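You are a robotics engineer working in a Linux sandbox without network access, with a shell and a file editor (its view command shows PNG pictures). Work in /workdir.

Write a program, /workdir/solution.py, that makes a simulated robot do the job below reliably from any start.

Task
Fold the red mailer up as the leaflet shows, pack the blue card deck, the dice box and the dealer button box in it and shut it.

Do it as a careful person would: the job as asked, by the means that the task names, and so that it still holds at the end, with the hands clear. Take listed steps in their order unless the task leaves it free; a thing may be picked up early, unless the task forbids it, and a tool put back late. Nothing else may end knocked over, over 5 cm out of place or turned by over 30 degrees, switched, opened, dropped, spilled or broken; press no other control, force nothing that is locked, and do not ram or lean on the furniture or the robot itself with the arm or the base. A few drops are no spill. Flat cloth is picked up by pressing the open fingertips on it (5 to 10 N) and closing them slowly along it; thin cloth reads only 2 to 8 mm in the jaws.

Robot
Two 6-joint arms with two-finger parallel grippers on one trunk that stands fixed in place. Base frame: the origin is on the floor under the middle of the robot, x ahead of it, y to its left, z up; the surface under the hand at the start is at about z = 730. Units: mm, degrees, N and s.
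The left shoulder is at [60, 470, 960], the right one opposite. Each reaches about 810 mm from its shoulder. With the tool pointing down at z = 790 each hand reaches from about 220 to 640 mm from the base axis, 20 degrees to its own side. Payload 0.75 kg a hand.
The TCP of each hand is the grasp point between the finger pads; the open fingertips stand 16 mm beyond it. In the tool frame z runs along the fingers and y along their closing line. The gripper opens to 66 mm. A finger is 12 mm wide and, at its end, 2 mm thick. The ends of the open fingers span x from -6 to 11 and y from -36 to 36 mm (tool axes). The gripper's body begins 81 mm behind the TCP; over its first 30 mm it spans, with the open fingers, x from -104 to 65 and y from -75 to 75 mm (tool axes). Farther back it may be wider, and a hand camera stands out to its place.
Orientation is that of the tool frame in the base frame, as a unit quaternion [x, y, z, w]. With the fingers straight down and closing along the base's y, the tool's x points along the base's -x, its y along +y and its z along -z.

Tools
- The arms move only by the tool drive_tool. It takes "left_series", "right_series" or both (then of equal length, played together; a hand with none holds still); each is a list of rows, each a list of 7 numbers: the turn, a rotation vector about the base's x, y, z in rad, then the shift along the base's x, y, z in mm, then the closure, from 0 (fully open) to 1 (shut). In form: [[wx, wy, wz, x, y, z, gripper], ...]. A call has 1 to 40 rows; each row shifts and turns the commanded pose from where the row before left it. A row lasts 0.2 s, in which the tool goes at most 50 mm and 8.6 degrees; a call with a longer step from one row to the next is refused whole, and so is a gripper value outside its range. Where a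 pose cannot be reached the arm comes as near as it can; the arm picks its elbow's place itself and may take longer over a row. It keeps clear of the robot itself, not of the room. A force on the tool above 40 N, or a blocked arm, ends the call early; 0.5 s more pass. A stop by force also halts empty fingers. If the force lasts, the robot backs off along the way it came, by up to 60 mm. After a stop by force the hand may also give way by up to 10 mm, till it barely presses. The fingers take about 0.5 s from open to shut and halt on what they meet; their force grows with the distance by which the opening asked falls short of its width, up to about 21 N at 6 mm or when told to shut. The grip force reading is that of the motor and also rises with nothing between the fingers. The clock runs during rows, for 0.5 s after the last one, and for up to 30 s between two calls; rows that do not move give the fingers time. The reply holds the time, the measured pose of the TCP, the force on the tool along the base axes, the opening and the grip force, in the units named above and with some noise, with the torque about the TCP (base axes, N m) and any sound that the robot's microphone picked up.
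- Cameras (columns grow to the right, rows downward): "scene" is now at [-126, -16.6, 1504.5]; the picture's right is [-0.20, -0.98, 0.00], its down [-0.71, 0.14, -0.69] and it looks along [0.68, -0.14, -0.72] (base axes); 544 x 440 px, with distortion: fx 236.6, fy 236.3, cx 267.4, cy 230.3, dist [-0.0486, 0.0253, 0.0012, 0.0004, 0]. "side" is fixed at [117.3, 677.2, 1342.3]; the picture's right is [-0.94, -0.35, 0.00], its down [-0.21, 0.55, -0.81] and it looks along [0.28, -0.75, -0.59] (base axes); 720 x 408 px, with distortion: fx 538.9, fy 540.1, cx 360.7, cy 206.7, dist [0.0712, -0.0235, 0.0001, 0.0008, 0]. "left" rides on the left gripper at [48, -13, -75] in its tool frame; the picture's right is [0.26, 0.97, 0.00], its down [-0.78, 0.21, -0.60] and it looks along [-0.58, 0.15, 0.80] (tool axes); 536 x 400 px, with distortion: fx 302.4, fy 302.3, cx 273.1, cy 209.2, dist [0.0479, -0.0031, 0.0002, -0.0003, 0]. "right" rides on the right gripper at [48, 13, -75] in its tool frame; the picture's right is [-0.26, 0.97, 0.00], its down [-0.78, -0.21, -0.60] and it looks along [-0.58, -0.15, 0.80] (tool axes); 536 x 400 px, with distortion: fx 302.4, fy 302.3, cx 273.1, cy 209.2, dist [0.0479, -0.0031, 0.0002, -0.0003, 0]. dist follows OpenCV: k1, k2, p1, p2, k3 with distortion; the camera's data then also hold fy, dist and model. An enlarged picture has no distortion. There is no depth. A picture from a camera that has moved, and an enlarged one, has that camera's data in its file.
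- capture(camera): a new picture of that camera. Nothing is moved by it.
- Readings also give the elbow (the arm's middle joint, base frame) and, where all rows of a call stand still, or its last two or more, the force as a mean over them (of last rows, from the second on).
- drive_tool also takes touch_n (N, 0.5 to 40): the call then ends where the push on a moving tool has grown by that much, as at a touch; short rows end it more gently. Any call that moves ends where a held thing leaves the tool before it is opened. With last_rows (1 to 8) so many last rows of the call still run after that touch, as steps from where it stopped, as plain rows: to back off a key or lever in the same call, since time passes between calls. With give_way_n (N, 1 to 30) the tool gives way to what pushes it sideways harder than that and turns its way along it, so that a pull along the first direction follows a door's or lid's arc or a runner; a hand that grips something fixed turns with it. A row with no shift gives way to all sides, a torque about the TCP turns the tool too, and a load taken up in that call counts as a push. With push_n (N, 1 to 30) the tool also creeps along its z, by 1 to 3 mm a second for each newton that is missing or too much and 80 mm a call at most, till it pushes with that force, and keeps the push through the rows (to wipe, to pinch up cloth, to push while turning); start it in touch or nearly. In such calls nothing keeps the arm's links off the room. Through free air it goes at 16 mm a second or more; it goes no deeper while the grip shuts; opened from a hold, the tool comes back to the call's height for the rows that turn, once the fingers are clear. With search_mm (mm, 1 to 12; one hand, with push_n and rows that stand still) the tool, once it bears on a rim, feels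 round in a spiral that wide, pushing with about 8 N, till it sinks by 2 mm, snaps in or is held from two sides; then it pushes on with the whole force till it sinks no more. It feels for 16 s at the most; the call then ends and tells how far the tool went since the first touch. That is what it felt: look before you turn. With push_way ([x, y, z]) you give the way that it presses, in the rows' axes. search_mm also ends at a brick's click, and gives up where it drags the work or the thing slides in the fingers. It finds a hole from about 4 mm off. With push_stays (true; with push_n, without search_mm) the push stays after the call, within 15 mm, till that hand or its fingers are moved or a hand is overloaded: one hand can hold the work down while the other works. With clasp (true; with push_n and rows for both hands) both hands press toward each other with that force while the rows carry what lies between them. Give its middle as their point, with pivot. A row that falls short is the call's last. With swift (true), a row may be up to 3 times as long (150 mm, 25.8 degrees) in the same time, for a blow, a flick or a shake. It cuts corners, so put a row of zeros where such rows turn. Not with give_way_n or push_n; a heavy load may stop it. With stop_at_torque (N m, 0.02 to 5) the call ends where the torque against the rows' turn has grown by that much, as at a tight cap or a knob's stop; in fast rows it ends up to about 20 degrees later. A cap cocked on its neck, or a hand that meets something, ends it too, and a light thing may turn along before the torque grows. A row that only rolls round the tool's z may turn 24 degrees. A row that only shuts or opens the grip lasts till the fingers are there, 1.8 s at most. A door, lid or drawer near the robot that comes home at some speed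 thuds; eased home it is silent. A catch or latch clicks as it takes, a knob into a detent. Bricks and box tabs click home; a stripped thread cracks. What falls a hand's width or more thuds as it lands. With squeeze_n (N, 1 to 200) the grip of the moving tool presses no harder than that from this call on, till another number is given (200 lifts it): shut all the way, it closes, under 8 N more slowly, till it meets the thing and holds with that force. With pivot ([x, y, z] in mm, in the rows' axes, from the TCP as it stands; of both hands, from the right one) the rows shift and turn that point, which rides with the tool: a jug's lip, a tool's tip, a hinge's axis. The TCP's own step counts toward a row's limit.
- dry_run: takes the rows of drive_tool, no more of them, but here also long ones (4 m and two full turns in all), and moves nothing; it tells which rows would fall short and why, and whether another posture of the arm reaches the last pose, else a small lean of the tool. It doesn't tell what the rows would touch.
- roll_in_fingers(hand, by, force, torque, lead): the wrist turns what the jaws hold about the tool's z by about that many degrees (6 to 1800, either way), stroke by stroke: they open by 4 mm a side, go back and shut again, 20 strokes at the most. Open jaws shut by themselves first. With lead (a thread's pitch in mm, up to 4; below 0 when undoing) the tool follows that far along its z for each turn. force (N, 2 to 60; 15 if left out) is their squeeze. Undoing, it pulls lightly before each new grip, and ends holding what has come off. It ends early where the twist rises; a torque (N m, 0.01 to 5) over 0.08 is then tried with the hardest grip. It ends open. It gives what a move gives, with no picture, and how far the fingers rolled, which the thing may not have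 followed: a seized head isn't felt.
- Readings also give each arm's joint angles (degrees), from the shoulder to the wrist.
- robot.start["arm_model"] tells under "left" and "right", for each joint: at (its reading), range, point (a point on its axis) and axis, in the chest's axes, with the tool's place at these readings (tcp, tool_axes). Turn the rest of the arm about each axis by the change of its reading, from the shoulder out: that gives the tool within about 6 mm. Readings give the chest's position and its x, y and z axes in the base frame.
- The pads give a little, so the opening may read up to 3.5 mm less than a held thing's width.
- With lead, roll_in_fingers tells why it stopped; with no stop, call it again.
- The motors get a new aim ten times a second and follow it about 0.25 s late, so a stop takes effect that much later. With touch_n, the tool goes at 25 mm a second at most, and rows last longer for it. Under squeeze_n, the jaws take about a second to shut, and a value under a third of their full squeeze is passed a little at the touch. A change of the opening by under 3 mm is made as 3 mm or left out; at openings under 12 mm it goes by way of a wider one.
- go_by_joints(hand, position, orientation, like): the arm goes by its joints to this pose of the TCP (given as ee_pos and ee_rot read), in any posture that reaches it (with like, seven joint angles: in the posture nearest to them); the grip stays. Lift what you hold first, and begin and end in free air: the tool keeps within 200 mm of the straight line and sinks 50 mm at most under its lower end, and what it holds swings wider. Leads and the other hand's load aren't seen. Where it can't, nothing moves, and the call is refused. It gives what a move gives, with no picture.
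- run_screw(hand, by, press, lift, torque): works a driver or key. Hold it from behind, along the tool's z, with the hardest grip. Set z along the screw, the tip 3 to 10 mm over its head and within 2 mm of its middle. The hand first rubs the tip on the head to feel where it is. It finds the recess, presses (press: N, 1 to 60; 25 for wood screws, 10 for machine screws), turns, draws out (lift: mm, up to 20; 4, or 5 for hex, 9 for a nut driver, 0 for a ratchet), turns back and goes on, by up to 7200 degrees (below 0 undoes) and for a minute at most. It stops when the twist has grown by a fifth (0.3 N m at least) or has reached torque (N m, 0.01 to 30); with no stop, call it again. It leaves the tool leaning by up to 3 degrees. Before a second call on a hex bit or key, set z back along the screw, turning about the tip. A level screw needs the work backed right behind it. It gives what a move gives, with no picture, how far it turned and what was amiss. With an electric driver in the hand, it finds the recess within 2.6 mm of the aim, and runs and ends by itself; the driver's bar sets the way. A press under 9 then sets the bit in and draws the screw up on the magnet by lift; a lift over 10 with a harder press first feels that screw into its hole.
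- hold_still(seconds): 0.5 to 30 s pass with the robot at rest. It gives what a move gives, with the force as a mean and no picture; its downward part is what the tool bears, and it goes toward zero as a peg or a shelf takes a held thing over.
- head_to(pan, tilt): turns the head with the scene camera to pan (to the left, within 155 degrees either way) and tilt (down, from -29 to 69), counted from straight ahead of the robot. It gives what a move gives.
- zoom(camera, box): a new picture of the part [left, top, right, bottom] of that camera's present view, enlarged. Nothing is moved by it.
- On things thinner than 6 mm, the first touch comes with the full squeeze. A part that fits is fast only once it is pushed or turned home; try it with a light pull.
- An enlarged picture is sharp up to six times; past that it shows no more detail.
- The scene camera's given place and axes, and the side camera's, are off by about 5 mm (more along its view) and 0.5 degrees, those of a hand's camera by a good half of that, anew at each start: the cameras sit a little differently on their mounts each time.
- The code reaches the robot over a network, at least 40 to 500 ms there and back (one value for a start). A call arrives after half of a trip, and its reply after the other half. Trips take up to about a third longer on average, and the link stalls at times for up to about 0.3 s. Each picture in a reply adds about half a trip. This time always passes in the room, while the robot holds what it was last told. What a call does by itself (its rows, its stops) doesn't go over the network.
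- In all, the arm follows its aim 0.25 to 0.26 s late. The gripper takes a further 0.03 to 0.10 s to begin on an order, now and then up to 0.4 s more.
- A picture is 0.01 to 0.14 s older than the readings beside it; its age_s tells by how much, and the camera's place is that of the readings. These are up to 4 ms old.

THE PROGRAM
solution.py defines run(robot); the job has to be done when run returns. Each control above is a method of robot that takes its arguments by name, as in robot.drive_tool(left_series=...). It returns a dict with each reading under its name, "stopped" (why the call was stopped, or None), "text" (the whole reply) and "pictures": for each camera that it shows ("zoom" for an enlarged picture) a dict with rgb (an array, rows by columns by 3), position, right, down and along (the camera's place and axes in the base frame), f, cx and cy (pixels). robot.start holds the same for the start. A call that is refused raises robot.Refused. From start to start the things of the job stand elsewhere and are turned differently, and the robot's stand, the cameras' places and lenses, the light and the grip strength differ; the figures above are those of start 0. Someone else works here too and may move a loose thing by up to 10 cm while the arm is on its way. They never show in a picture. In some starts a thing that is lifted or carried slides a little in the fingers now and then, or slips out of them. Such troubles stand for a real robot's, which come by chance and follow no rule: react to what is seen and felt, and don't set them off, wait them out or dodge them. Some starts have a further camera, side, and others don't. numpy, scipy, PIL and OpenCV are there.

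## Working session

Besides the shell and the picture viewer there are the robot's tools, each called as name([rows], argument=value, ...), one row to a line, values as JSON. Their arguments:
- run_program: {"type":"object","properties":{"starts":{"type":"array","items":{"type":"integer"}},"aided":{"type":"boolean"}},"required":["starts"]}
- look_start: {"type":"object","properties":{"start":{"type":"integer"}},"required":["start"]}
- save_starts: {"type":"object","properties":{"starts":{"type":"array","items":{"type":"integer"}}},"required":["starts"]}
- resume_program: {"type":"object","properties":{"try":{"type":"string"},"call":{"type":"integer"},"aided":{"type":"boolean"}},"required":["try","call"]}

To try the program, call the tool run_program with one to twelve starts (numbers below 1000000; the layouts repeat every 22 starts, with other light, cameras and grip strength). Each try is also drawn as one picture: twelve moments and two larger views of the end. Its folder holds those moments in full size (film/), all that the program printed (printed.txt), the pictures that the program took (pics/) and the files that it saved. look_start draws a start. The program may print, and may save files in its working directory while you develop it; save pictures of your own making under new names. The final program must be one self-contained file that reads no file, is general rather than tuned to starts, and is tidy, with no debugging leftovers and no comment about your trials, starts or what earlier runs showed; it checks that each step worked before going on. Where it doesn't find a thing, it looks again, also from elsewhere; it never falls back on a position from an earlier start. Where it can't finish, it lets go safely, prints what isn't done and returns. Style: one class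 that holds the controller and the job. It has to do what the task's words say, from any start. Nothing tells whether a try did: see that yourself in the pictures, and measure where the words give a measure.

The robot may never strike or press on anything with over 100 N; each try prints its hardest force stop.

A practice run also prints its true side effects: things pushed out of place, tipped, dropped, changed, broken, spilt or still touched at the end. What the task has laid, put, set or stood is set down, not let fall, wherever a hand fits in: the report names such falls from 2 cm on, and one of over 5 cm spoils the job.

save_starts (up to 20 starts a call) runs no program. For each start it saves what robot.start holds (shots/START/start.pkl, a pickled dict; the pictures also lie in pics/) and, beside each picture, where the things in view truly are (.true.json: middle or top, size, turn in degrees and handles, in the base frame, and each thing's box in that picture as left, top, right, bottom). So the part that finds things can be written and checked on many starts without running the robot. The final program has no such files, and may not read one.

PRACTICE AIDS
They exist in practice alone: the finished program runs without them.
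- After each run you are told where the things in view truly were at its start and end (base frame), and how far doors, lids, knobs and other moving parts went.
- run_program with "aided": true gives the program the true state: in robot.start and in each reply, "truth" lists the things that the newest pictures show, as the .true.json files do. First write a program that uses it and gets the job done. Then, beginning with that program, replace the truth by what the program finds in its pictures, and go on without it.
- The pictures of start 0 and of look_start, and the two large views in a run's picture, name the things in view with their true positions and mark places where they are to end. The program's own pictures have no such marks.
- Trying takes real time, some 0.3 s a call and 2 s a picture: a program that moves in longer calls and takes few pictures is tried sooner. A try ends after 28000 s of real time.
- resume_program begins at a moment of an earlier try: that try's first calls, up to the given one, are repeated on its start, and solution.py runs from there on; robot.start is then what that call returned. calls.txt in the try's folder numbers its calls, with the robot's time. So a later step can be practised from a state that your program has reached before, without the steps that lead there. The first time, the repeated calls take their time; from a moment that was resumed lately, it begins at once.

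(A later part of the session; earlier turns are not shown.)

```bash
cd /workdir && ls && wc -l src/*.py && cat x/drag.py && cat src/d_job.py
```

```text
ba.py
core.py
dev.py
fin.py
kin.py
lg.py
mk.py
mock.py
mont.py
off.py
old
pics
rs.sh
runs
shots
solution.py
src
start0
sub.py
vis0.py
x
xp.py
  479 src/a_head.py
  169 src/b_motion.py
  218 src/c_see.py
  174 src/d_job.py
   93 src/dev_tail.py
  208 src/e_fold.py
  416 src/f_walls.py
   51 src/z_end.py
 1808 total
def drag(s, name, hand, force, dist, pull=0.5):
    place = s.find_thing(name)
    sh = np.array([60, 470 * SIDE[hand]]); out = unit(np.r_[place[:2] - sh, 0]); r = np.linalg.norm(place[:2] - sh)
    def press(d, h, f=0, p=0):
        tilt = np.interp(r - d, [560, 700], [22, 42])
        R = frame(lean(tilt, np.degrees(np.arctan2(out[1], out[0]))), np.cross(UP, out))
        return np.r_[place[:2], TABLE + THINGS[name][2] + h] - d * out - TIP * R[:, 2], R, 1, -f * UP - p * out
    s.goto({hand: [press(40, 80), press(0, 20)]}, 4)
    s.move({hand: [press(0, 3), press(0, 2, force)]}, speed=5)
    s.move({hand: [press(d, 2, force, pull * force) for d in np.linspace(0, dist, 4)[1:]]}, speed=8, rest=1)
    s.move({hand: [press(dist, 3), press(dist, 50)]}, speed=10)
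    s.retire(hand)
def experiment(s):
    drag(s, 'blue card deck', 'left', 8, 40)
    drag(s, 'blue card deck', 'left', 14, 40)
    drag(s, 'dice box', 'right', 8, 40)
    drag(s, 'dice box', 'right', 14, 40)
    s.find_thing('blue card deck'); s.find_thing('dice box')

    # ---- Handling the things

    def grasp_bearing(self, name, place):
        """Of the ways to take a thing across its width, the one with the least turn that leaves the fingers room."""
        def gap(tips, other):
            at = self.things[other]
            off = np.abs((tips - at[:2]) @ rot_z(np.radians(at[2]))[:2, :2])
            return (off - np.divide(THINGS[other][:2], 2)).max(1).min()

        def cost(bearing):
            tips = place[:2] + np.outer((34, -34), rot_z(np.radians(bearing))[:2, 1])
            return abs(bearing) + 20 * max(0, 12 - min(gap(tips, other) for other in self.things if other != name))

        return min(wrap(place[2] + np.array([0, symmetry(name)]), 180), key=cost)

    def grasp_pose(self, place, height, grip, short=0, force=0):
        """The waypoint with the fingertips round a thing at `place` (x, y, bearing), `height` over the table.

        The fingers lean along the thing where the arm's reach or the lid call for that."""
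        M = rot_z(np.radians(place[2]))
        R = M @ frame(lean(self.slant, 0), (0, 1, 0))
        return np.array([*place[:2], TABLE + height]) - M[:, 0] * short - R[:, 2] * TIP, R, grip, force

    def holds(self, hand, name):
        return -5 < self.width(hand) - THINGS[name][1] < 2

    def grasp(self, name, hand, place, rest, wide):
        """From just over a thing that lies `rest` above the table, grips and lifts it; tells if it is held."""
        def over(height, grip):
            return self.grasp_pose(place, rest + height, grip)

        self.goto({hand: [over(27, wide)]}, 1.5, speed=8)
        self.move({hand: [over(4, wide)]}, speed=6)
        if self.miss(hand)[2] > 6:
            return False
        self.exits[hand] = [over(4, 1)] + [over(4, wide)] * 3 + [over(45, wide)]
        self.move({hand: [over(4, 1)]}, rest=3)
        self.move({hand: [over(20, 1)]}, speed=8)
        return self.holds(hand, name)

    def pick(self, name, hand):
        """Takes a thing from the table, looking at it on the way down; tells if it is held."""
        wide = closure_round(name, 22)
        place = np.r_[self.things[name][:2], self.grasp_bearing(name, self.things[name])]
        for height, span, tolerance in ((105, 25, 5), (42, 10, 2)):
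            self.goto({hand: [self.grasp_pose(place, height, wide, height * np.radians(self.slant + 14))]}, tolerance)
            seen = match_thing(self.capture(hand), name, np.r_[place[:2], TABLE + THINGS[name][2]], span)
            if seen is None:
                return False
            off = np.r_[seen[:2] - place[:2], wrap(seen[2] - place[2], symmetry(name))]
            if np.abs(off).max() > span:
                return False
            place = place + off
        return self.grasp(name, hand, place, 0, wide)

    def carry(self, name, hand, path, tolerance=6, speed=20):
        """Moves a held thing; if it has slipped out, the attempt ends."""
        self.goto({hand: path}, tolerance, speed=speed)
        if not self.holds(hand, name):
            self.exits[hand] = [(self.aim[hand][0] + 20 * UP, self.aim[hand][1], None, 0)]
            raise InterruptedError

    def set_aside(self, name):
        """Sets a thing down out of the way of the folding."""
        for other in THINGS:
            if other == name or other not in self.things:
                self.find_thing(other)
        x, y, _ = self.things[name]
        if x > 505 and not -310 < y < 360:
            return True
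        hand = 'left' if y > 0 else 'right'
        self.slant = np.interp(np.hypot(x - 60, abs(y) - 470), [430, 520], [0, 16])
        if self.pick(name, hand):
            others = [place[:2] for other, place in self.things.items() if other != name]
            slots = [np.array([540, SIDE[hand] * y, 0]) for y in range(400 if hand == 'left' else 345, 580, 20)]
            slot = max(slots, key=lambda slot: min(100, *(np.linalg.norm(slot[:2] - other) for other in others)))
            p, R = self.aim[hand]
            self.exits[hand] = [self.grasp_pose(slot, *step) for step in ((36, 1), (4, 1), *[(4, 0)] * 3, (45, 0))]
            self.carry(name, hand, [(p + 16 * UP, R, 1, 0), self.exits[hand][0]])
            self.move({hand: [self.grasp_pose(slot, 4, 1)]}, speed=6, rest=1)
            del self.exits[hand][:2]
        self.release(hand)
        return False

    # ---- Moving the mailer

    def slide_track(self, goal, count):
        """Poses that lead the blank to the goal and keep its far edge off the leaflet."""
        def extent(heading):
            return (EDGE_AT @ rot_z(np.radians(heading))[0]).max()
        track = np.linspace(self.state[:3], goal, count)
        limit = np.maximum(FAR_LIMIT, self.state[0] + extent(self.state[2]) - 3 * np.arange(count))
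        track[:, 0] = np.minimum(track[:, 0], limit - [extent(heading) for heading in track[:, 2]])
        return track

    def press_ways(self, track):
        """For each hand, the way of a spot on the blank that it can follow all along the track, or None."""
        inland = cv2.erode(AREAS.max(0), np.ones((41, 41), 'u1'))
        spots = np.array([(u, v, 0) for u in range(-100, 300, 20) for v in range(-210, 211, 20)
                          if inland[v + 320, u + 320] and not (abs(u) < 70 and 75 < abs(v) < 108)])
        ways = np.array([spots @ rot_z(np.radians(a)).T + [x, y, TABLE] for x, y, a in track])
        fits = [(ways[..., 0] > 243).all(0) & (np.linalg.norm(ways[..., :2] - [60, 470 * s], axis=2) < 590).all(0)
                for s in SIDE.values()]
        apart = (ways[:, :, None, 1] - ways[:, None, :, 1]).min(0)
        cost = np.linalg.norm((spots[:, None] + spots) / 2 - [60, 0, 0], axis=2) + 2 * np.abs(apart - 200)
        cost[~(fits[0][:, None] & fits[1] & (apart > 145))] = np.inf
        if cost.min() < np.inf:
            return {h: ways[:, k] for h, k in zip(SIDE, np.unravel_index(cost.argmin(), cost.shape))}

    def slide(self, ways):
        """Both hands press on the flat blank with their shut fingertips and lead it along their ways."""
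        def press(hand, k, height, force=0, pull=0):
            way, s = ways[hand], SIDE[hand]
            tilt = np.interp(np.linalg.norm(way[k, :2] - [60, 470 * s]), [420, 590], [8, 18])
            R = frame(lean(tilt, -85 * s), (0, 1, 0))
            ahead = way[min(k + 1, len(way) - 1)] - way[max(k - 1, 0)]
            return way[k] + UP * height - R[:, 2] * TIP, R, 1, pull * ahead / (np.linalg.norm(ahead) + 0.5) - force * UP

        unmoved = self.hover({h: [press(h, 0, 80), press(h, 0, 15)] for h in SIDE})
        if unmoved:
            self.move({h: [press(h, 0, 4), press(h, 0, 3, 18)] for h in SIDE}, speed=5)
            self.move({h: [press(h, k, 3, 18, 6) for k in range(1, len(ways[h]))] for h in SIDE}, speed=50, rest=1)
        self.release(*SIDE)
        return unmoved

    def is_at(self, goal, within=20, turned=8):
        off = np.abs(goal - self.state[:3])
        return off[:2].max() < within and off[2] < turned

    def turn_blank(self):
        """Turns the blank so that its front wall faces the right hand and its lid the left."""
        self.look()
        if self.is_at(CROSSWISE, 14, 7):
            return True
        off = CROSSWISE - self.state[:3]
        off += np.clip(off, -5, 5) * [1, 1, 1.6]
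        for farthest, most in ((250, 60), (250, 40), (120, 40), (120, 20), (120, 0), (50, 0)):
            step = np.r_[off[:2] * min(1, farthest / np.linalg.norm(off[:2])), np.clip(off[2], -most, most)]
            count = int((np.linalg.norm(step[:2]) + 2.5 * abs(step[2])) / 8) + 3
            track = self.slide_track(self.state[:3] + step, count)
            ways = self.press_ways(track)
            if ways:
                if self.slide(ways):
                    self.state[:3] += (track[-1] - self.state[:3]) * 0.85
                return False
        raise RuntimeError('the blank lies out of reach')

    def carry_box(self, goal):
        """Leads the mailer to the goal by its front wall."""
        def wall(angle, height, grip):
            return self.on('front', {'front': angle}, (-59 - height, -25, 0), (1, 0, 0), (0, 0, -1), grip)

        if self.hover({'right': [wall(85, 105, 0.3)]}):
            angle = max(self.angle('front'), 68)
            self.goto({'right': [wall(angle, 85, 0.3)]})
            self.move({'right': [wall(angle, 42, 0.3)]}, speed=12)
            self.move({'right': [wall(angle, 42, 1)]}, rest=3)
            start, path = self.state[:3].copy(), []
            for t in np.linspace(0, 1, 9)[1:]:
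                self.state[:3] = start + (goal - start) * t
                path.append(wall(angle + (90 - angle) * t, 42, 1))
            self.exits['right'] = [wall(88, 42, 0.4)] * 3 + [wall(88, 100, 0.4)]
            self.move({'right': path}, speed=10, spin=4, rest=1)
            self.expect({'front': 86})
        self.release('right')

    def square_up(self):
        """Turns the mailer back so that its front wall faces the robot."""
        self.look()
        if self.is_at(SQUARE, 12, 5):
            return True
        self.carry_box(SQUARE)
        return False
```

```bash
cd /workdir && cat src/a_head.py
```

```text
"""Folds the red mailer, packs the three things into it and shuts it.

Lengths are in mm, forces in N. The mailer's own axes have their origin under the middle of its floor:
u runs toward the lid, v to the left and w up. A waypoint is (position, orientation, closure, force).
"""
from contextlib import suppress
from functools import partial

import cv2
import numpy as np
from scipy.ndimage import map_coordinates
from scipy.optimize import least_squares
from scipy.spatial.transform import Rotation

SIDE = {'left': 1, 'right': -1}
OTHER = {'left': 'right', 'right': 'left'}
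TABLE = 730.0
UP = np.array([0.0, 0.0, 1.0])

# The arm: link lengths, and per joint its friction band, its sag under weight and its give under a push.
UPPER, UPPER_BEND, FORE, HAND = np.hypot(300, 60), np.arctan2(60, 300), 300.0, 199.75
PLAY = np.radians([0.29, 0.63, 0.38, 0.12, 0.12, 0.27])
SAG = np.radians([0, 0.21, 0.15, 1.1, 0.3, 0])
GIVE = 1 / np.array([100.0, 265, 300, 100, 80, 20])
OPENING, TIP = 66.0, 16.0
PLATE_EDGE = [(183, -900, 810), (183, 900, 810), (0, 900, 810), (0, -900, 810)]

# Poses of the left hand from which it looks at the flat blank to find its own errors: place, fingers, closing line.
SURVEY = [((420, 280, 890), (0.34, -0.93, -0.17), (-0.76, -0.37, 0.54)),
          ((400, 130, 890), (-0.66, -0.38, -0.64), (-0.44, 0.89, -0.08)),
          ((280, 30, 905), (0.06, -0.07, -1.0), (-0.17, 0.98, -0.08)),
          ((380, 80, 890), (0.54, 0.45, -0.71), (0.64, -0.77, 0.0)),
          ((440, 100, 925), (0.06, -0.07, -1.0), (0.17, -0.98, 0.08)),
          ((320, 180, 915), (0.0, -0.5, -0.87), (0.77, 0.56, -0.32)),
          ((310, 270, 890), (-0.17, -0.97, -0.17), (-0.56, 0.24, -0.79))]

# How large the errors of arms and cameras may be, and the passes of a fit from afar: blur and reach in pixels.
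ARM_SPREAD = np.r_[np.radians([2] * 6), np.radians([0.01, 0.15, 0.15, 0.4, 0.4, 0.4]), 2, 2, 2]
CAMERA_SPREAD = {'hand': np.repeat([2.5, np.radians(0.35)], 3), 'scene': np.repeat([6, np.radians(0.6)], 3)}
FIRST_PASSES = [(6, 48), (4, 28), (2, 12), (1, 6), (1, 4)]

# The card's thickness, the x that it must stay short of to spare the leaflet, and the two poses it is worked in.
CARD = 3.0
FAR_LIMIT = 606
CROSSWISE, SQUARE = np.array([355.0, -10.0, 89.0]), np.array([358.0, 0.0, 0.0])

# The tool's tilt, the bearing of that tilt and its roll, by the angle of the ear that it pushes.
EAR_SWEEP = {'front': [(-25, 20, -90, 0), (10, 42, -90, 0), (35, 42, -90, 0), (70, 32, -95, 30), (110, 26, -125, 70),
                       (160, 27, -152, 90)],
             'back': [(0, 46, -90, 0), (50, 42, -88, 0), (90, 24, -85, 25), (120, 17, -40, 55), (160, 25, -25, 75)]}

# The things to pack: their size, where each goes in the mailer, and how well a picture must match its top.
THINGS = {'blue card deck': (89, 58, 18), 'dice box': (88, 36, 18), 'dealer button box': (54, 54, 17)}
BERTHS = {'blue card deck': (0, 28, 3), 'dice box': (0, -38, 3), 'dealer button box': (0, 28, 21)}
LIKENESS = {'blue card deck': 0.45, 'dice box': 0.52, 'dealer button box': 0.57}


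# ---- Geometry and the arm's model

def unit(v):
    v = np.asarray(v, float)
    return v / np.linalg.norm(v)


def turn(vector):
    return cv2.Rodrigues(np.asarray(vector, float))[0]


def turn_of(matrix):
    return Rotation.from_matrix(matrix).as_rotvec()


def rot_x(a):
    c, s = np.cos(a), np.sin(a)
    return np.array([[1, 0, 0], [0, c, -s], [0, s, c]])


def rot_y(a):
    c, s = np.cos(a), np.sin(a)
    return np.array([[c, 0, s], [0, 1, 0], [-s, 0, c]])


def rot_z(a):
    c, s = np.cos(a), np.sin(a)
    return np.array([[c, -s, 0], [s, c, 0], [0, 0, 1]])


def frame(z, y):
    """The tool's orientation with its fingers along z, closing as nearly along y as may be."""
    z = unit(z)
    y = unit(np.asarray(y, float) - z * np.dot(y, z))
    return np.column_stack([np.cross(y, z), y, z])


def lean(tilt, toward):
    """The direction that leans from straight down by `tilt` degrees toward the bearing `toward`."""
    t, a = np.radians([tilt, toward])
    return np.array([np.sin(t) * np.cos(a), np.sin(t) * np.sin(a), -np.cos(t)])


def wrap(angle, period=360):
    return (angle + period / 2) % period - period / 2


def chain(hand, q):
    """The TCP, the tool's orientation, and a point on and the direction of each joint's axis."""
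    s = -SIDE[hand]
    shoulder_turn = rot_z(s * q[0])
    fore_turn = shoulder_turn @ rot_y(q[1] + q[2])
    wrist_turn = fore_turn @ rot_z(s * q[3])
    R = wrist_turn @ rot_y(q[4]) @ rot_z(s * q[5])
    shoulder = np.array([60.0, -470.0 * s, 960.0])
    elbow = shoulder + (shoulder_turn @ rot_y(q[1] + UPPER_BEND))[:, 2] * UPPER
    wrist = elbow + fore_turn[:, 2] * FORE
    axes = [s * UP, shoulder_turn[:, 1], shoulder_turn[:, 1], s * fore_turn[:, 2], wrist_turn[:, 1], s * R[:, 2]]
    return wrist + R[:, 2] * HAND, R, np.array([shoulder, shoulder, elbow, wrist, wrist, wrist]), np.array(axes)


def forward(hand, q):
    return chain(hand, q)[:2]


def inverse(hand, p, R):
    """The joint angles that bring the TCP to p with the orientation R, elbow up."""
    s = -SIDE[hand]
    w = p - R[:, 2] * HAND - [60.0, -470.0 * s, 960.0]
    heading, out = np.arctan2(w[1], w[0]), np.hypot(w[0], w[1])
    bend = np.arccos(np.clip((w @ w - UPPER ** 2 - FORE ** 2) / (2 * UPPER * FORE), -1, 1))
    slant = np.arctan2(out, w[2]) - np.arctan2(FORE * np.sin(bend), UPPER + FORE * np.cos(bend))
    M = (rot_z(heading) @ rot_y(slant + bend)).T @ R
    return np.array([s * heading, slant - UPPER_BEND, bend + UPPER_BEND, s * np.arctan2(M[1, 2], M[0, 2]),
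                     np.arccos(np.clip(M[2, 2], -1, 1)), s * np.arctan2(M[2, 1], -M[2, 0])])


def weight_torque(hand, q):
    """The torque (N m) of the arm's own weight at each joint."""
    p, R, at, axes = chain(hand, q)
    torque = np.zeros(6)
    for centre, mass, n in (((at[1] + at[2]) / 2, 0.9, 2), ((at[2] + at[3]) / 2, 0.7, 3),
                            (p + R @ [-15, 0, -110], 0.7, 6)):
        arm = centre - at[:n]
        torque[:n] += (axes[:n, 0] * arm[:, 1] - axes[:n, 1] * arm[:, 0]) * mass * 9.81e-3
    return torque


def bent(hand, q, errors):
    """The tool's true pose at the joint readings q. Errors: six offsets, six flexes, the shoulder's shift."""
    p, R = forward(hand, q + errors[:6] - errors[6:12] * weight_torque(hand, q))
    return p + errors[12:15], R


# ---- The mailer's model

def blank_panels():
    """name: (parent, point on the crease, crease axis, outline), all in the flat blank's axes."""
    def both(half):
        return half + [(u, -v) for u, v in half[::-1]]
    panels = {
        'floor': (None, (0, 0), (0, 1), both([(-59, 98), (59, 98)])),
        'front': ('floor', (-59, 0), (0, 1), both([(-115, 0), (-118, 8), (-126.4, 12.5), (-126.4, 95), (-59, 95)])),
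        'back': ('floor', (59, 0), (0, -1), both([(59, 95), (127, 95)])),
        'lid': ('back', (127, 0), (0, -1), both([(127, 87), (241.5, 87)])),
        'tuck': ('lid', (241.5, 0), (0, -1), both([(241.5, 82), (283, 82.2), (292.7, 79.3), (300, 72), (303, 62.5)]))}
    ear = [(61.5, 95), (62.5, 146), (67, 150.6), (108.7, 150.6), (122.8, 126), (124, 95)]
    wing = [(128.5, 87), (131.6, 98), (137.4, 110), (146.5, 122), (161.4, 135), (178, 145.8), (213.3, 145.8),
            (234.6, 87)]
    for hand, s in SIDE.items():
        for name, parent, crease, outline in (
                ('front ear', 'front', 95, [(-u, v) for u, v in ear]),
                ('back ear', 'back', 95, ear),
                ('wing', 'lid', 87, wing),
                ('outer', 'floor', 98.3, [(-60, 98), (-60, 166.3), (60, 166.3), (60, 98)]),
                ('top', hand + ' outer', 166.3, [(-56, 166.3), (-56, 173.1), (56, 173.1), (56, 166.3)]),
                ('inner', hand + ' top', 173.1, [(-56, 173.1), (-53, 240), (53, 240), (56, 173.1)])):
            panels[hand + ' ' + name] = (parent, (0, s * crease), (s, 0), [(u, s * v) for u, v in outline])
    return panels


PANELS = blank_panels()
CREASES = list(PANELS)[1:]


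def fold(angles):
    """Each panel's turn and shift in the mailer's axes, for crease angles in degrees."""
    placed = {}
    for name, (parent, point, axis, _) in PANELS.items():
        R0, p0 = placed[parent] if parent else (np.eye(3), UP * CARD / 2)
        R = turn(np.radians(angles.get(name, 0)) * np.array([*axis, 0.0]))
        point = np.array([*point, 0.0])
        placed[name] = R0 @ R, p0 + R0 @ (point - R @ point)
    return placed


def outline_samples(pitch=4.0):
    """Short pieces of all outlines: their panel, middle, half length, outward normal and if they show the flutes."""
    pieces = []
    for k, (_, _, _, outline) in enumerate(PANELS.values()):
        corners = np.array(outline, 'f4')
        sense = np.sign(cv2.contourArea(corners, True))
        for a, b in zip(corners, np.roll(corners, -1, 0)):
            n = int(np.ceil(np.linalg.norm(b - a) / pitch))
            for t in (np.arange(n) + 0.5) / n:
                middle, out = a + (b - a) * t, sense * unit([b[1] - a[1], a[0] - b[0]])
                beyond = tuple(map(float, middle + out))
                crease = any(cv2.pointPolygonTest(np.array(p[3], 'f4'), beyond, False) > 0 for p in PANELS.values())
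                pieces.append((k, [*middle, 0], [*(b - a) / n / 2, 0], [*out, 0], not crease and abs(out[0]) > 0.6))
    return [np.array(column) for column in zip(*pieces)]


def panel_tables():
    """A raster of each panel's area in the flat blank, and which creases carry which panel."""
    areas, carried = np.zeros((len(PANELS), 640, 640), 'u1'), np.zeros((len(PANELS), len(CREASES)))
    for k, name in enumerate(PANELS):
        cv2.fillPoly(areas[k], [np.round(np.array(PANELS[name][3]) + 320).astype('i4')], 1)
        while name != 'floor':
            carried[k, CREASES.index(name)] = 1
            name = PANELS[name][0]
    return areas, carried


EDGE_OF, EDGE_AT, EDGE_HALF, EDGE_OUT, EDGE_FLUTED = outline_samples()
AREAS, CARRIED = panel_tables()


def placed_panels(state):
    """All panels' turns and shifts in the base frame. A state is x, y, heading and the crease angles."""
    M = rot_z(np.radians(state[2]))
    turns, shifts = zip(*fold(dict(zip(CREASES, state[3:]))).values())
    return M @ np.array(turns), np.array(shifts) @ M.T + [state[0], state[1], TABLE]


# ---- Finding the mailer in pictures

def project(view, points):
    d = (np.asarray(points, float) - view['place']) @ view['axes'].T
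    return view['centre'] + view['f'] * d[..., :2] / np.maximum(d[..., 2:], 5)


def shifted(view, by):
    """The view with its camera shifted by by[:3] and turned by by[3:]."""
    return dict(view, place=view['place'] + by[:3], axes=view['axes'] @ turn(by[3:]).T)


def true_camera(view, errors):
    """A camera's true place and axes. A hand's errors are those of its arm, then of its camera's mount."""
    place, axes = view['given']
    if view['camera'] == 'scene':
        return place + errors[:3], axes @ turn(errors[3:]).T
    (read_p, read_R), (p, R) = forward(view['camera'], view['joints']), bent(view['camera'], view['joints'], errors)
    return p + R @ (read_R.T @ (place - read_p) + errors[15:18]), axes @ read_R @ turn(errors[18:]).T @ R.T


def redraw(image, view, other, size):
    """An image of one view as another view from the same place shows it."""
    source, target = (np.array([[v['f'], 0, v['centre'][0]], [0, v['f'], v['centre'][1]], [0, 0, 1]]) @ v['axes']
                      for v in (view, other))
    return cv2.warpPerspective(image, target @ np.linalg.inv(source), size)


def overhead(view, middle, size, pitch, angle=0.0):
    """The view redrawn as from straight above: the level plane round `middle` at `pitch` mm a pixel."""
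    c, s = np.cos(np.radians(angle)), np.sin(np.radians(angle))
    size = tuple(int(side / pitch) for side in size)
    plan = dict(place=view['place'], axes=np.array([[c, s, 0], [s, -c, 0], [0, 0, -1]]), centre=np.zeros(2),
                f=(view['place'][2] - middle[2]) / pitch)
    plan['centre'] = (np.array(size) - 1) / 2 - project(plan, middle)
    return dict(plan, **{key: redraw(view[key], view, plan, size) for key in ('rgb', 'card', 'clear')})


def on_level(view, pixel, z):
    """The point at the height z that a pixel shows."""
    ray = np.array([*(np.asarray(pixel) - view['centre']) / view['f'], 1]) @ view['axes']
    return view['place'] + ray * (z - view['place'][2]) / ray[2]


def draw_mailer(view, state, fine=2):
    """The card as the view would show it (1 red, 0 not), with its edge pieces and which of them are in sight."""
    turns, shifts = placed_panels(state)
    height, width = view['clear'].shape
    image = np.zeros((height * fine, width * fine), 'u1')

    def pixels(points):
        return np.round((np.clip(project(view, points), -2000, 2000) * fine + (fine - 1) / 2) * 16).astype('i4')

    for R, p, (_, _, _, outline) in zip(turns, shifts, PANELS.values()):
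        middle = np.array(outline) @ R[:, :2].T + p
        upper, lower = pixels(middle + R[:, 2] * CARD / 2), pixels(middle - R[:, 2] * CARD / 2)
        rims = np.stack([upper, np.roll(upper, 1, 0), np.roll(lower, 1, 0), lower], 1)
        for polygon in (upper, lower, *rims):
            cv2.fillPoly(image, [polygon], 255, shift=4)
    slit = int(2 * fine * view['f'] / max(80, (shifts[0] - view['place']) @ view['axes'][2]))
    image = cv2.morphologyEx(image, cv2.MORPH_CLOSE, np.ones((2 * slit + 1, 2 * slit + 1), 'u1'))
    at, half, out = (np.einsum('nij,nj->ni', turns[EDGE_OF], v) for v in (EDGE_AT, EDGE_HALF, EDGE_OUT))
    at += shifts[EDGE_OF]
    ray = at - view['place']
    seen = ray @ view['axes'][2] > 30
    for k, (R, p) in enumerate(zip(turns, shifts)):
        reach = ((p - view['place']) @ R[:, 2]) / (ray @ R[:, 2] + 1e-9)
        hit = np.clip((view['place'] + ray * reach[:, None] - p) @ R[:, :2] + 320.5, 0, 639).astype(int)
        seen &= ~((reach > 0) & ((1 - reach) * np.linalg.norm(ray, axis=1) > 3) & (AREAS[k, hit[:, 1], hit[:, 0]] > 0))
    cut = seen & EDGE_FLUTED & ((ray * out).sum(1) < 0) & (at[:, 2] > TABLE + 6)
    across = turns[EDGE_OF, :, 2] * CARD * 0.4
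    corners = np.stack([at + half + across, at - half + across, at - half - across, at + half - across], 1)
    cv2.fillPoly(image, list(pixels(corners[cut])), 80, shift=4)
    return cv2.resize(image, (width, height), interpolation=cv2.INTER_AREA).astype('f4') / 255, at, half, seen


def blur(image, sigma):
    return cv2.GaussianBlur(image, (0, 0), sigma)


def match_edges(view, state, scale, reach):
    """Slides the drawn edges across the picture: the pieces that were found, where, and their normals."""
    drawn, at, half, seen = draw_mailer(view, state)
    pieces = np.nonzero(seen)[0]
    middle = project(view, at[pieces])
    normal = (project(view, at[pieces] + half[pieces]) - middle)[:, ::-1] * [1, -1]
    normal /= np.linalg.norm(normal, axis=1, keepdims=True) + 1e-9
    n = int(reach / scale * 2)

    def profile(image, count):
        along = middle[:, None] + normal[:, None] * (np.arange(-count, count + 1) * scale / 2)[:, None]
        return map_coordinates(image, [along[..., 1], along[..., 0]], order=1)

    pattern = profile(blur(drawn, 0.8 * scale), 8)
    shown, clear = (np.lib.stride_tricks.sliding_window_view(profile(image, n + 8), 17, axis=1)
                    for image in (blur(view['card'], 0.5 * scale), view['clear']))
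    cost = (clear * (shown - pattern[:, None]) ** 2).mean(2) + (1 - clear.mean(2)) * pattern.var(1)[:, None] * 0.8
    rows = np.arange(len(pieces))
    best = (cost + pattern.var(1)[:, None] * 0.3 * np.linspace(-1, 1, 2 * n + 1) ** 2).argmin(1)
    inner = np.clip(best, 1, 2 * n - 1)
    before, here, after = (cost[rows, inner + k] for k in (-1, 0, 1))
    offset = (inner - n + np.clip((before - after) / (2 * (before - 2 * here + after) + 1e-9), -1, 1)) * scale / 2
    centred = np.abs(np.diff(pattern[:, 4:13], axis=1)).sum(1) > 0.3
    usable = centred & (clear[rows, best].min(1) > 0.9) & (clear[:, n, 8] > 0.5)
    found = usable & (best == inner) & (here < 0.7 * pattern.var(1))
    return pieces[found], (middle + normal * offset[:, None])[found], normal[found], usable.sum()


def edge_misses(view, state, pieces, targets, normals):
    """How far the pieces lie from their matches, and how that changes with the state and with the camera."""
    turns, shifts = placed_panels(state)
    at = np.einsum('nij,nj->ni', turns[EDGE_OF[pieces]], EDGE_AT[pieces]) + shifts[EDGE_OF[pieces]]
    d = (at - view['place']) @ view['axes'].T
    pull = np.c_[normals, -(normals * d[:, :2]).sum(1) / d[:, 2]] * (view['f'] / d[:, 2:]) @ view['axes']
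    hinge = np.array([R @ [*p[1], 0] for R, p in zip(turns, PANELS.values())]) + shifts
    axis = np.array([R @ [*p[2], 0] for R, p in zip(turns, PANELS.values())])
    swing = np.einsum('nki,ni->nk', np.cross(axis[1:], at[:, None] - hinge[1:]), pull) * CARRIED[EDGE_OF[pieces]]
    by_state = np.c_[pull[:, :2], np.radians(np.c_[np.cross(at - shifts[0], pull)[:, 2], swing])]
    by_camera = -np.c_[pull, np.cross(at - view['place'], pull)]
    return ((project(view, at) - targets) * normals).sum(1), by_state, by_camera


def fit_mailer(views, state, spread, passes, expected=None):
    """Fits the state, and each camera's error, to the views; `spread` is how far each value may be expected to stray.

    Gives the state, the cameras' errors, their joint covariance, and the number and share of the edges that fit."""
    n = len(state)
    prior = np.r_[state if expected is None else expected, np.zeros(6 * len(views))]
    stiffness = np.diag(1 / np.concatenate([spread, *(view['spread'] for view in views)]) ** 2)
    x = np.r_[state, prior[n:]]
    for scale, reach in passes:
        matches = [match_edges(shifted(view, x[n + 6 * k:][:6]), x[:n], scale, reach) for k, view in enumerate(views)]
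        for width in (reach / 2, reach / 4, reach / 6, reach / 6):
            normal, gradient, good = stiffness.copy(), stiffness @ (x - prior), 0
            for k, (view, match) in enumerate(zip(views, matches)):
                miss, by_state, by_camera = edge_misses(shifted(view, x[n + 6 * k:][:6]), x[:n], *match[:3])
                slope = np.zeros((len(miss), len(x)))
                slope[:, :n], slope[:, n + 6 * k:n + 6 * k + 6] = by_state, by_camera
                weight = 0.4 / scale ** 2 / (1 + (miss / (1.5 * width)) ** 2) ** 2
                normal += slope.T * weight @ slope
                gradient += slope.T @ (weight * miss)
                good += int((np.abs(miss) < 1.5).sum())
            x = x - np.linalg.solve(normal, gradient)
    return x[:n], x[n:].reshape(-1, 6), np.linalg.inv(normal), good, good / max(1, sum(m[3] for m in matches))


def mismatch(views, state):
    """How much of the views the drawn card gets wrong, in mm² at the mailer."""
    total = 0.0
    for view in views:
        wrong = blur((draw_mailer(view, state, 1)[0] - view['card']) * view['clear'], 1.2) ** 2
        total += wrong.sum() * (np.linalg.norm(view['place'] - [*state[:2], TABLE]) / view['f']) ** 2
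    return total


def search_mailer(view, state, headings):
    """The place and heading at which the mailer, folded as in `state`, covers the most card and the least else."""
    plan = overhead(view, np.array([330.0, 0.0, TABLE]), (1100, 1500), 4)
    evidence = (2 * plan['card'] - 1) * plan['clear']
    best = (-np.inf, state)
    for heading in headings:
        trial = np.r_[330.0, 0.0, heading, state[3:]]
        drawn = draw_mailer(plan, trial, 1)[0]
        x, y, w, h = cv2.boundingRect((drawn > 0).astype('u1'))
        _, score, _, (i, j) = cv2.minMaxLoc(cv2.matchTemplate(evidence, drawn[y:y + h, x:x + w], cv2.TM_CCORR))
        if score > best[0]:
            best = score, trial + np.r_[4 * (i - x), -4 * (j - y), np.zeros(len(state) - 2)]
    return best[1]


def block(x, y, z):
    """Points that span the box with these three ranges."""
    return np.array([(a, b, c) for a in np.linspace(*x, 3) for b in np.linspace(*y, 3) for c in np.linspace(*z, 3)])


def hand_parts(hand, opening):
    """Convex pieces that hold the gripper, as points in the tool's axes."""
    finger = np.vstack([block((-7, 11), (-1, 3), (TIP, TIP)), block((-27, 27), (-1, 25), (-80, -42))])
    finger[:, 1] += opening / 2
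    rail, wrist = block((-29, 29), (-76, 76), (-102, -76)), block((-42, 32), (-36, 36), (-225, -100))
    mount = np.vstack([block((-107, -55), (-24, 24), (-130, -82)), block((-30, 0), (-20, 20), (-150, -100))])
    camera = np.vstack([block((42, 67), (2, 27), (-97, -70)), block((10, 20), (0, 15), (-110, -95))])
    return [finger, finger * [1, -1, 1], rail, mount, camera * [1, -SIDE[hand], 1], wrist]


# ---- Finding the things in pictures

def symmetry(name):
    return 90 if THINGS[name][0] == THINGS[name][1] else 180


def closure_round(name, room):
    """The closure that leaves the fingers `room` wider than a thing."""
    return max(0, 1 - (THINGS[name][1] + room) / OPENING)


def slopes(image, floor):
    """The directions in which an image brightens, and those of its edges with the angle doubled; up to 1 long."""
    gy, gx = np.gradient(np.atleast_3d(image), axis=(0, 1))
    steep = gx ** 2 + gy ** 2 + floor ** 2
    k = gx.shape[2] // 2
    return np.dstack([np.dstack([gx[..., k], gy[..., k]]) / np.sqrt(steep[..., k:k + 1]),
                      np.dstack([(gx ** 2 - gy ** 2).sum(2), (2 * gx * gy).sum(2)]) / steep.sum(2)[..., None]])


def thing_top(name, pitch):
    """The slopes of the print on a thing's top and the edges of its outline, its length along the columns."""
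    length, width = THINGS[name][:2]
    v, u = ((np.arange(4 * n) - (4 * n - 1) / 2) * pitch / 4 for n in (int(width / pitch) + 6, int(length / pitch) + 6))
    v = v[:, None]

    def box(half_length, half_width, middle=0):
        return (np.abs(u) < half_length) & (np.abs(v - middle) < half_width)

    if name == 'blue card deck':
        bright = box(38.5, 24.5) ^ box(32, 19.5) ^ box(28, 16) ^ box(26, 14.2) ^ (np.hypot(u / 11, v / 10) < 1)
    elif name == 'dice box':
        off = wrap(u, 15.3)
        bright = 0.4 * box(35, 4, -10) + (box(38, 6.7, 6.5) & (np.abs(off) < 6.5) & (np.hypot(off, v - 6.5) > 1.9))
        bright = 1 - bright
    else:
        bright = (np.hypot(u, v) < 22.8) - 0.4 * box(17.5, 3)
    drawn = [blur(cv2.resize(image.astype('f4'), None, fx=0.25, fy=0.25, interpolation=cv2.INTER_AREA), 0.8)
             for image in (bright, box(length / 2, width / 2))]
    top = np.dstack([slopes(drawn[0], 0.2)[..., :2], 0.7 * slopes(drawn[1], 0.2)[..., 2:]])
    return top / np.linalg.norm(top, axis=2).sum()


def match_top(view, name, middle, span, pitch, angles):
    """The best likeness of a thing's top in the view among these bearings, with its x, y and bearing."""
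    top, best = thing_top(name, pitch), (-1.0, None)
    sigma = max(0.5, 0.7 * pitch * view['f'] / np.linalg.norm(view['place'] - middle))
    view = dict(view, rgb=np.log(blur(view['rgb'], sigma) + 12))
    for angle in angles:
        plan = overhead(view, middle, np.array(top.shape[1::-1]) * pitch + 2 * span, pitch, angle)
        scores = cv2.matchTemplate(slopes(plan['rgb'], 0.03) * plan['clear'][..., None], top, cv2.TM_CCORR)
        _, score, _, corner = cv2.minMaxLoc(scores)
        if score > best[0]:
            best = score, np.r_[on_level(plan, corner + (np.array(top.shape[1::-1]) - 1) / 2, middle[2])[:2], angle]
    return best


def match_thing(view, name, middle, span):
    """The x, y and bearing of a thing whose top lies within `span` of `middle` and level with it; None if not seen."""
    _, rough = match_top(view, name, middle, span, 2, range(0, 360, 6))
    angles = rough[2] + np.add.outer((0, 180), np.arange(-6, 7)).ravel()
    score, place = match_top(view, name, np.r_[rough[:2], middle[2]], 20, 1, angles)
    return place if score > LIKENESS[name] else None
```

```bash
cd /workdir && cat src/b_motion.py src/z_end.py
```

```text
class Packer:
    """Drives the two arms, keeps track of the mailer and does the job."""

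    def __init__(self, robot):
        self.robot = robot
        self.now = robot.start
        self.errors = {'left': np.zeros(21), 'right': np.zeros(21), 'scene': np.zeros(6)}
        self.press = {h: np.zeros(3) for h in SIDE}
        self.grip = {h: 1 - self.width(h) / OPENING for h in SIDE}
        self.command, self.aim, self.wish, self.way = {}, {}, {}, {}
        for h in SIDE:
            self.resync(h)
        self.scene = self.leaflet = None
        self.state = np.zeros(3 + len(CREASES))
        self.slack = np.full(len(CREASES), 0.3)
        self.things = {}
        self.clicks = 0
        self.exits = {}
        self.slant = 0
        self.attempt = 0

    # ---- Moving the arms

    def joints(self, hand):
        return np.radians(np.delete(self.now[hand + '_joint angles'], 2))

    def width(self, hand):
        return self.now[hand + '_gripper_width']

    def pose(self, hand):
        return bent(hand, self.joints(hand), self.errors[hand])

    def resync(self, hand):
        """Takes up the arm's command anew from its readings; unless it rests on the work, the arm has sagged."""
        q = self.joints(hand)
        self.command[hand] = forward(hand, q + (self.press[hand][2] > -12) * SAG * weight_torque(hand, q))
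        self.aim[hand], self.wish[hand], self.way[hand] = self.pose(hand), q, np.zeros(6)
        self.press[hand] = np.zeros(3)

    def steps(self, hand, path, speed, spin):
        """Cuts a path of waypoints into steps of one row each."""
        (p, R), g, f = self.aim[hand], self.grip[hand], self.press[hand]
        out = []
        for p1, R1, g1, f1 in path:
            g1 = g if g1 is None else g1
            f1 = -f1 * UP if np.isscalar(f1) else np.asarray(f1, float)
            q, q1 = inverse(hand, p, R), inverse(hand, p1, R1)
            w = turn_of(R1 @ R.T)
            by_joints = np.degrees(np.linalg.norm(w)) > 35 or abs(q1[5] - q[5]) > np.pi
            swing = np.degrees(max(np.linalg.norm(w), by_joints * abs(q1[5] - q[5]) * 1.2))
            n = int(np.ceil(max(np.linalg.norm(p1 - p) / speed, swing / spin, np.linalg.norm(f1 - f) / 5, 1)))
            for k in np.arange(1, n + 1) / n:
                Rk = forward(hand, q + (q1 - q) * k)[1] if by_joints else turn(w * k) @ R
                out.append((p + (p1 - p) * k, Rk, g1, f + (f1 - f) * k))
            p, R, g, f = p1, R1, g1, f1
        return out

    def rows(self, hand, steps):
        """Rows that bring the true tool to the steps, making up for the joints' errors, sag, friction and give."""
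        rows, errors = [], self.errors[hand]
        for p, R, g, f in steps:
            q = inverse(hand, p - errors[12:15], R)
            load = weight_torque(hand, q)
            _, _, at, axes = chain(hand, q)
            push = np.cross(axes, p + R[:, 2] * TIP - at) @ f / 1000
            q = q - errors[:6] + errors[6:12] * load
            self.way[hand] = np.clip(self.way[hand] + (q - self.wish[hand]) / np.radians(0.1), -1, 1)
            goal_p, goal_R = forward(hand, q + SAG * load + PLAY * self.way[hand] + GIVE * push)
            last_p, last_R = self.command[hand]
            w, d = turn_of(goal_R @ last_R.T), goal_p - last_p
            w, d = w / max(1, np.linalg.norm(w) / 0.149), d / max(1, np.linalg.norm(d) / 49.5)
            rows.append([float(x) for x in (*w, *d, np.clip(g, 0, 1))])
            self.command[hand] = last_p + d, turn(w) @ last_R
            self.wish[hand], self.aim[hand], self.grip[hand], self.press[hand] = q, (p, R), g, f
        return rows

    def move(self, paths, speed=25, spin=6, rest=0, **options):
        """Plays a path for each hand in `paths`. A stop by force or a refusal raises InterruptedError."""
        steps = {h: self.steps(h, path, speed, spin) for h, path in paths.items()}
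        n = max(len(s) for s in steps.values()) + rest
        for i in range(0, n, 40):
            series = {h + '_series': self.rows(h, (s + s[-1:] * n)[i:min(n, i + 40)]) for h, s in steps.items()}
            try:
                self.now = self.robot.drive_tool(**series, **options)
            except self.robot.Refused as reason:
                for h in steps:
                    self.resync(h)
                raise InterruptedError from reason
            text, stopped = self.now['text'], self.now['stopped']
            self.clicks += text.count('click')
            ahead = {h: steps.get(h, [])[i:] or [(*self.aim[h], None, self.press[h])] for h in SIDE}
            for h in SIDE:
                if stopped or h in steps and 'out of reach' in text:
                    self.resync(h)
            if stopped and 'held thing' in text:
                return self.move({h: self.remaining(h, ahead[h]) for h in SIDE}, speed, spin, rest, **options)
            if stopped:
                raise InterruptedError

    def remaining(self, hand, steps):
        """The steps from the one nearest to the tool on."""
        return steps[np.argmin([np.linalg.norm(step[0] - self.aim[hand][0]) for step in steps]):]

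    def learn(self, hand):
        """Folds what the joints missed in free air into the command."""
        miss = np.clip(self.joints(hand) - self.wish[hand], -0.02, 0.02)
        self.command[hand] = forward(hand, inverse(hand, *self.command[hand]) + miss * np.abs(self.way[hand]))
        self.wish[hand] = self.wish[hand] + miss

    def miss(self, hand):
        return self.pose(hand)[0] - self.aim[hand][0]

    def goto(self, paths, tolerance=3.0, tries=2, **options):
        """A move through free air that is corrected till it ends within the tolerance."""
        for _ in range(tries + 1):
            self.move(paths, **options)
            for h in paths:
                self.learn(h)
            paths = {h: [(*self.aim[h], None, 0)] for h in paths if np.linalg.norm(self.miss(h)) > tolerance}
            options = {'rest': 1}
            if not paths:
                break

    def point(self, uvw):
        """A point given in the mailer's axes, in the base frame."""
        return rot_z(np.radians(self.state[2])) @ np.asarray(uvw, float) + [*self.state[:2], TABLE]

    def local(self, point):
        return (point - self.point((0, 0, 0))) @ rot_z(np.radians(self.state[2]))

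    def at(self, uvw, fingers, closing, grip=1, finger=0, force=0):
        """The waypoint with a fingertip at uvw: that on the tool's side `finger` (1 or -1), or their middle (0).

        All is in the mailer's axes; a force that is a plain number presses down."""
        M = rot_z(np.radians(self.state[2]))
        R = M @ frame(fingers, closing)
        force = force if np.isscalar(force) else M @ np.asarray(force, float)
        return self.point(uvw) - R @ [0, finger * OPENING / 2 * (1 - grip), TIP], R, grip, force

    def on(self, panel, angles, point, fingers, closing, grip=1, finger=0, force=0):
        """Like `at`, but with place and directions in the axes of a panel, folded with these angles."""
        R, p = fold(self.angles(angles))[panel]
        return self.at(R @ point + p, R @ fingers, R @ closing, grip, finger, force)

    def tip(self, hand, finger=0):
        """Where that fingertip truly is, in the mailer's axes."""
        p, R = self.pose(hand)
        return self.local(p + R @ [0, finger * self.width(hand) / 2, TIP])

    def retire(self, *hands, out=400, ahead=300):
        """Takes the hands up and aside, out of the head camera's way."""
        paths = {}
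        for h in hands:
            p, R = self.aim[h]
            aside = np.array([ahead, SIDE[h] * out, 930.0])
            paths[h] = [(np.array([*p[:2], max(p[2], 880)]), R, None, 0), (aside, frame(-UP, (0, 1, 0)), None, 0)]
        self.move(paths, speed=35, spin=8)
        for h in hands:
            if np.linalg.norm(self.miss(h)) > 13:
                self.resync(h)

    def release(self, *hands):
        """Takes the hands off the work, by the way out noted for them or else backward, and retires them."""
        for h in hands:
            p, R = self.aim[h]
            self.move({h: self.exits.pop(h, None) or [(p - 50 * R[:, 2], R, None, 0)]}, speed=14, squeeze_n=200)
        self.retire(*hands)

    # ---- The job

    def plan(self):
        """The steps. Each looks at how things stand, tells if it is done, and if not, makes one attempt."""
        return [('finding the mailer', self.calibrate),
                *((f'setting the {name} aside', partial(self.set_aside, name)) for name in THINGS),
                ('turning the blank', self.turn_blank),
                ('the front wall', self.fold_front),
                ('the back wall', self.fold_back),
                ('turning the mailer back', self.square_up),
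                ('the ears', self.fold_ears),
                *((f'the {hand} wall', partial(self.roll_side, hand)) for hand in ('right', 'left')),
                *((f'packing the {name}', partial(self.pack, name)) for name in THINGS),
                ('the wings and the tuck flap', self.fold_flaps),
                ('shutting the lid', self.shut_lid)]

    def let_go(self):
        """Takes both hands off the work, last of all one that holds it."""
        for hand in sorted(SIDE, key=lambda hand: hand in self.exits):
            for _ in range(3):
                try:
                    self.release(hand)
                    break
                except InterruptedError:
                    continue

    def persist(self, step):
        """Repeats a step till it finds itself done; after a stop, the hands let go first."""
        for self.attempt in range(10):
            try:
                if step():
                    return
            except InterruptedError:
                self.let_go()
        raise RuntimeError('no attempt worked')

    def work(self):
        plan = self.plan()
        for k, (_, step) in enumerate(plan):
            try:
                self.persist(step)
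            except RuntimeError as trouble:
                self.let_go()
                print(f'Stopped: {trouble}. Not done: ' + ', '.join(name for name, _ in plan[k:]) + '.')
                return
        print('The mailer is folded, packed and shut.')


def run(robot):
    Packer(robot).work()
```

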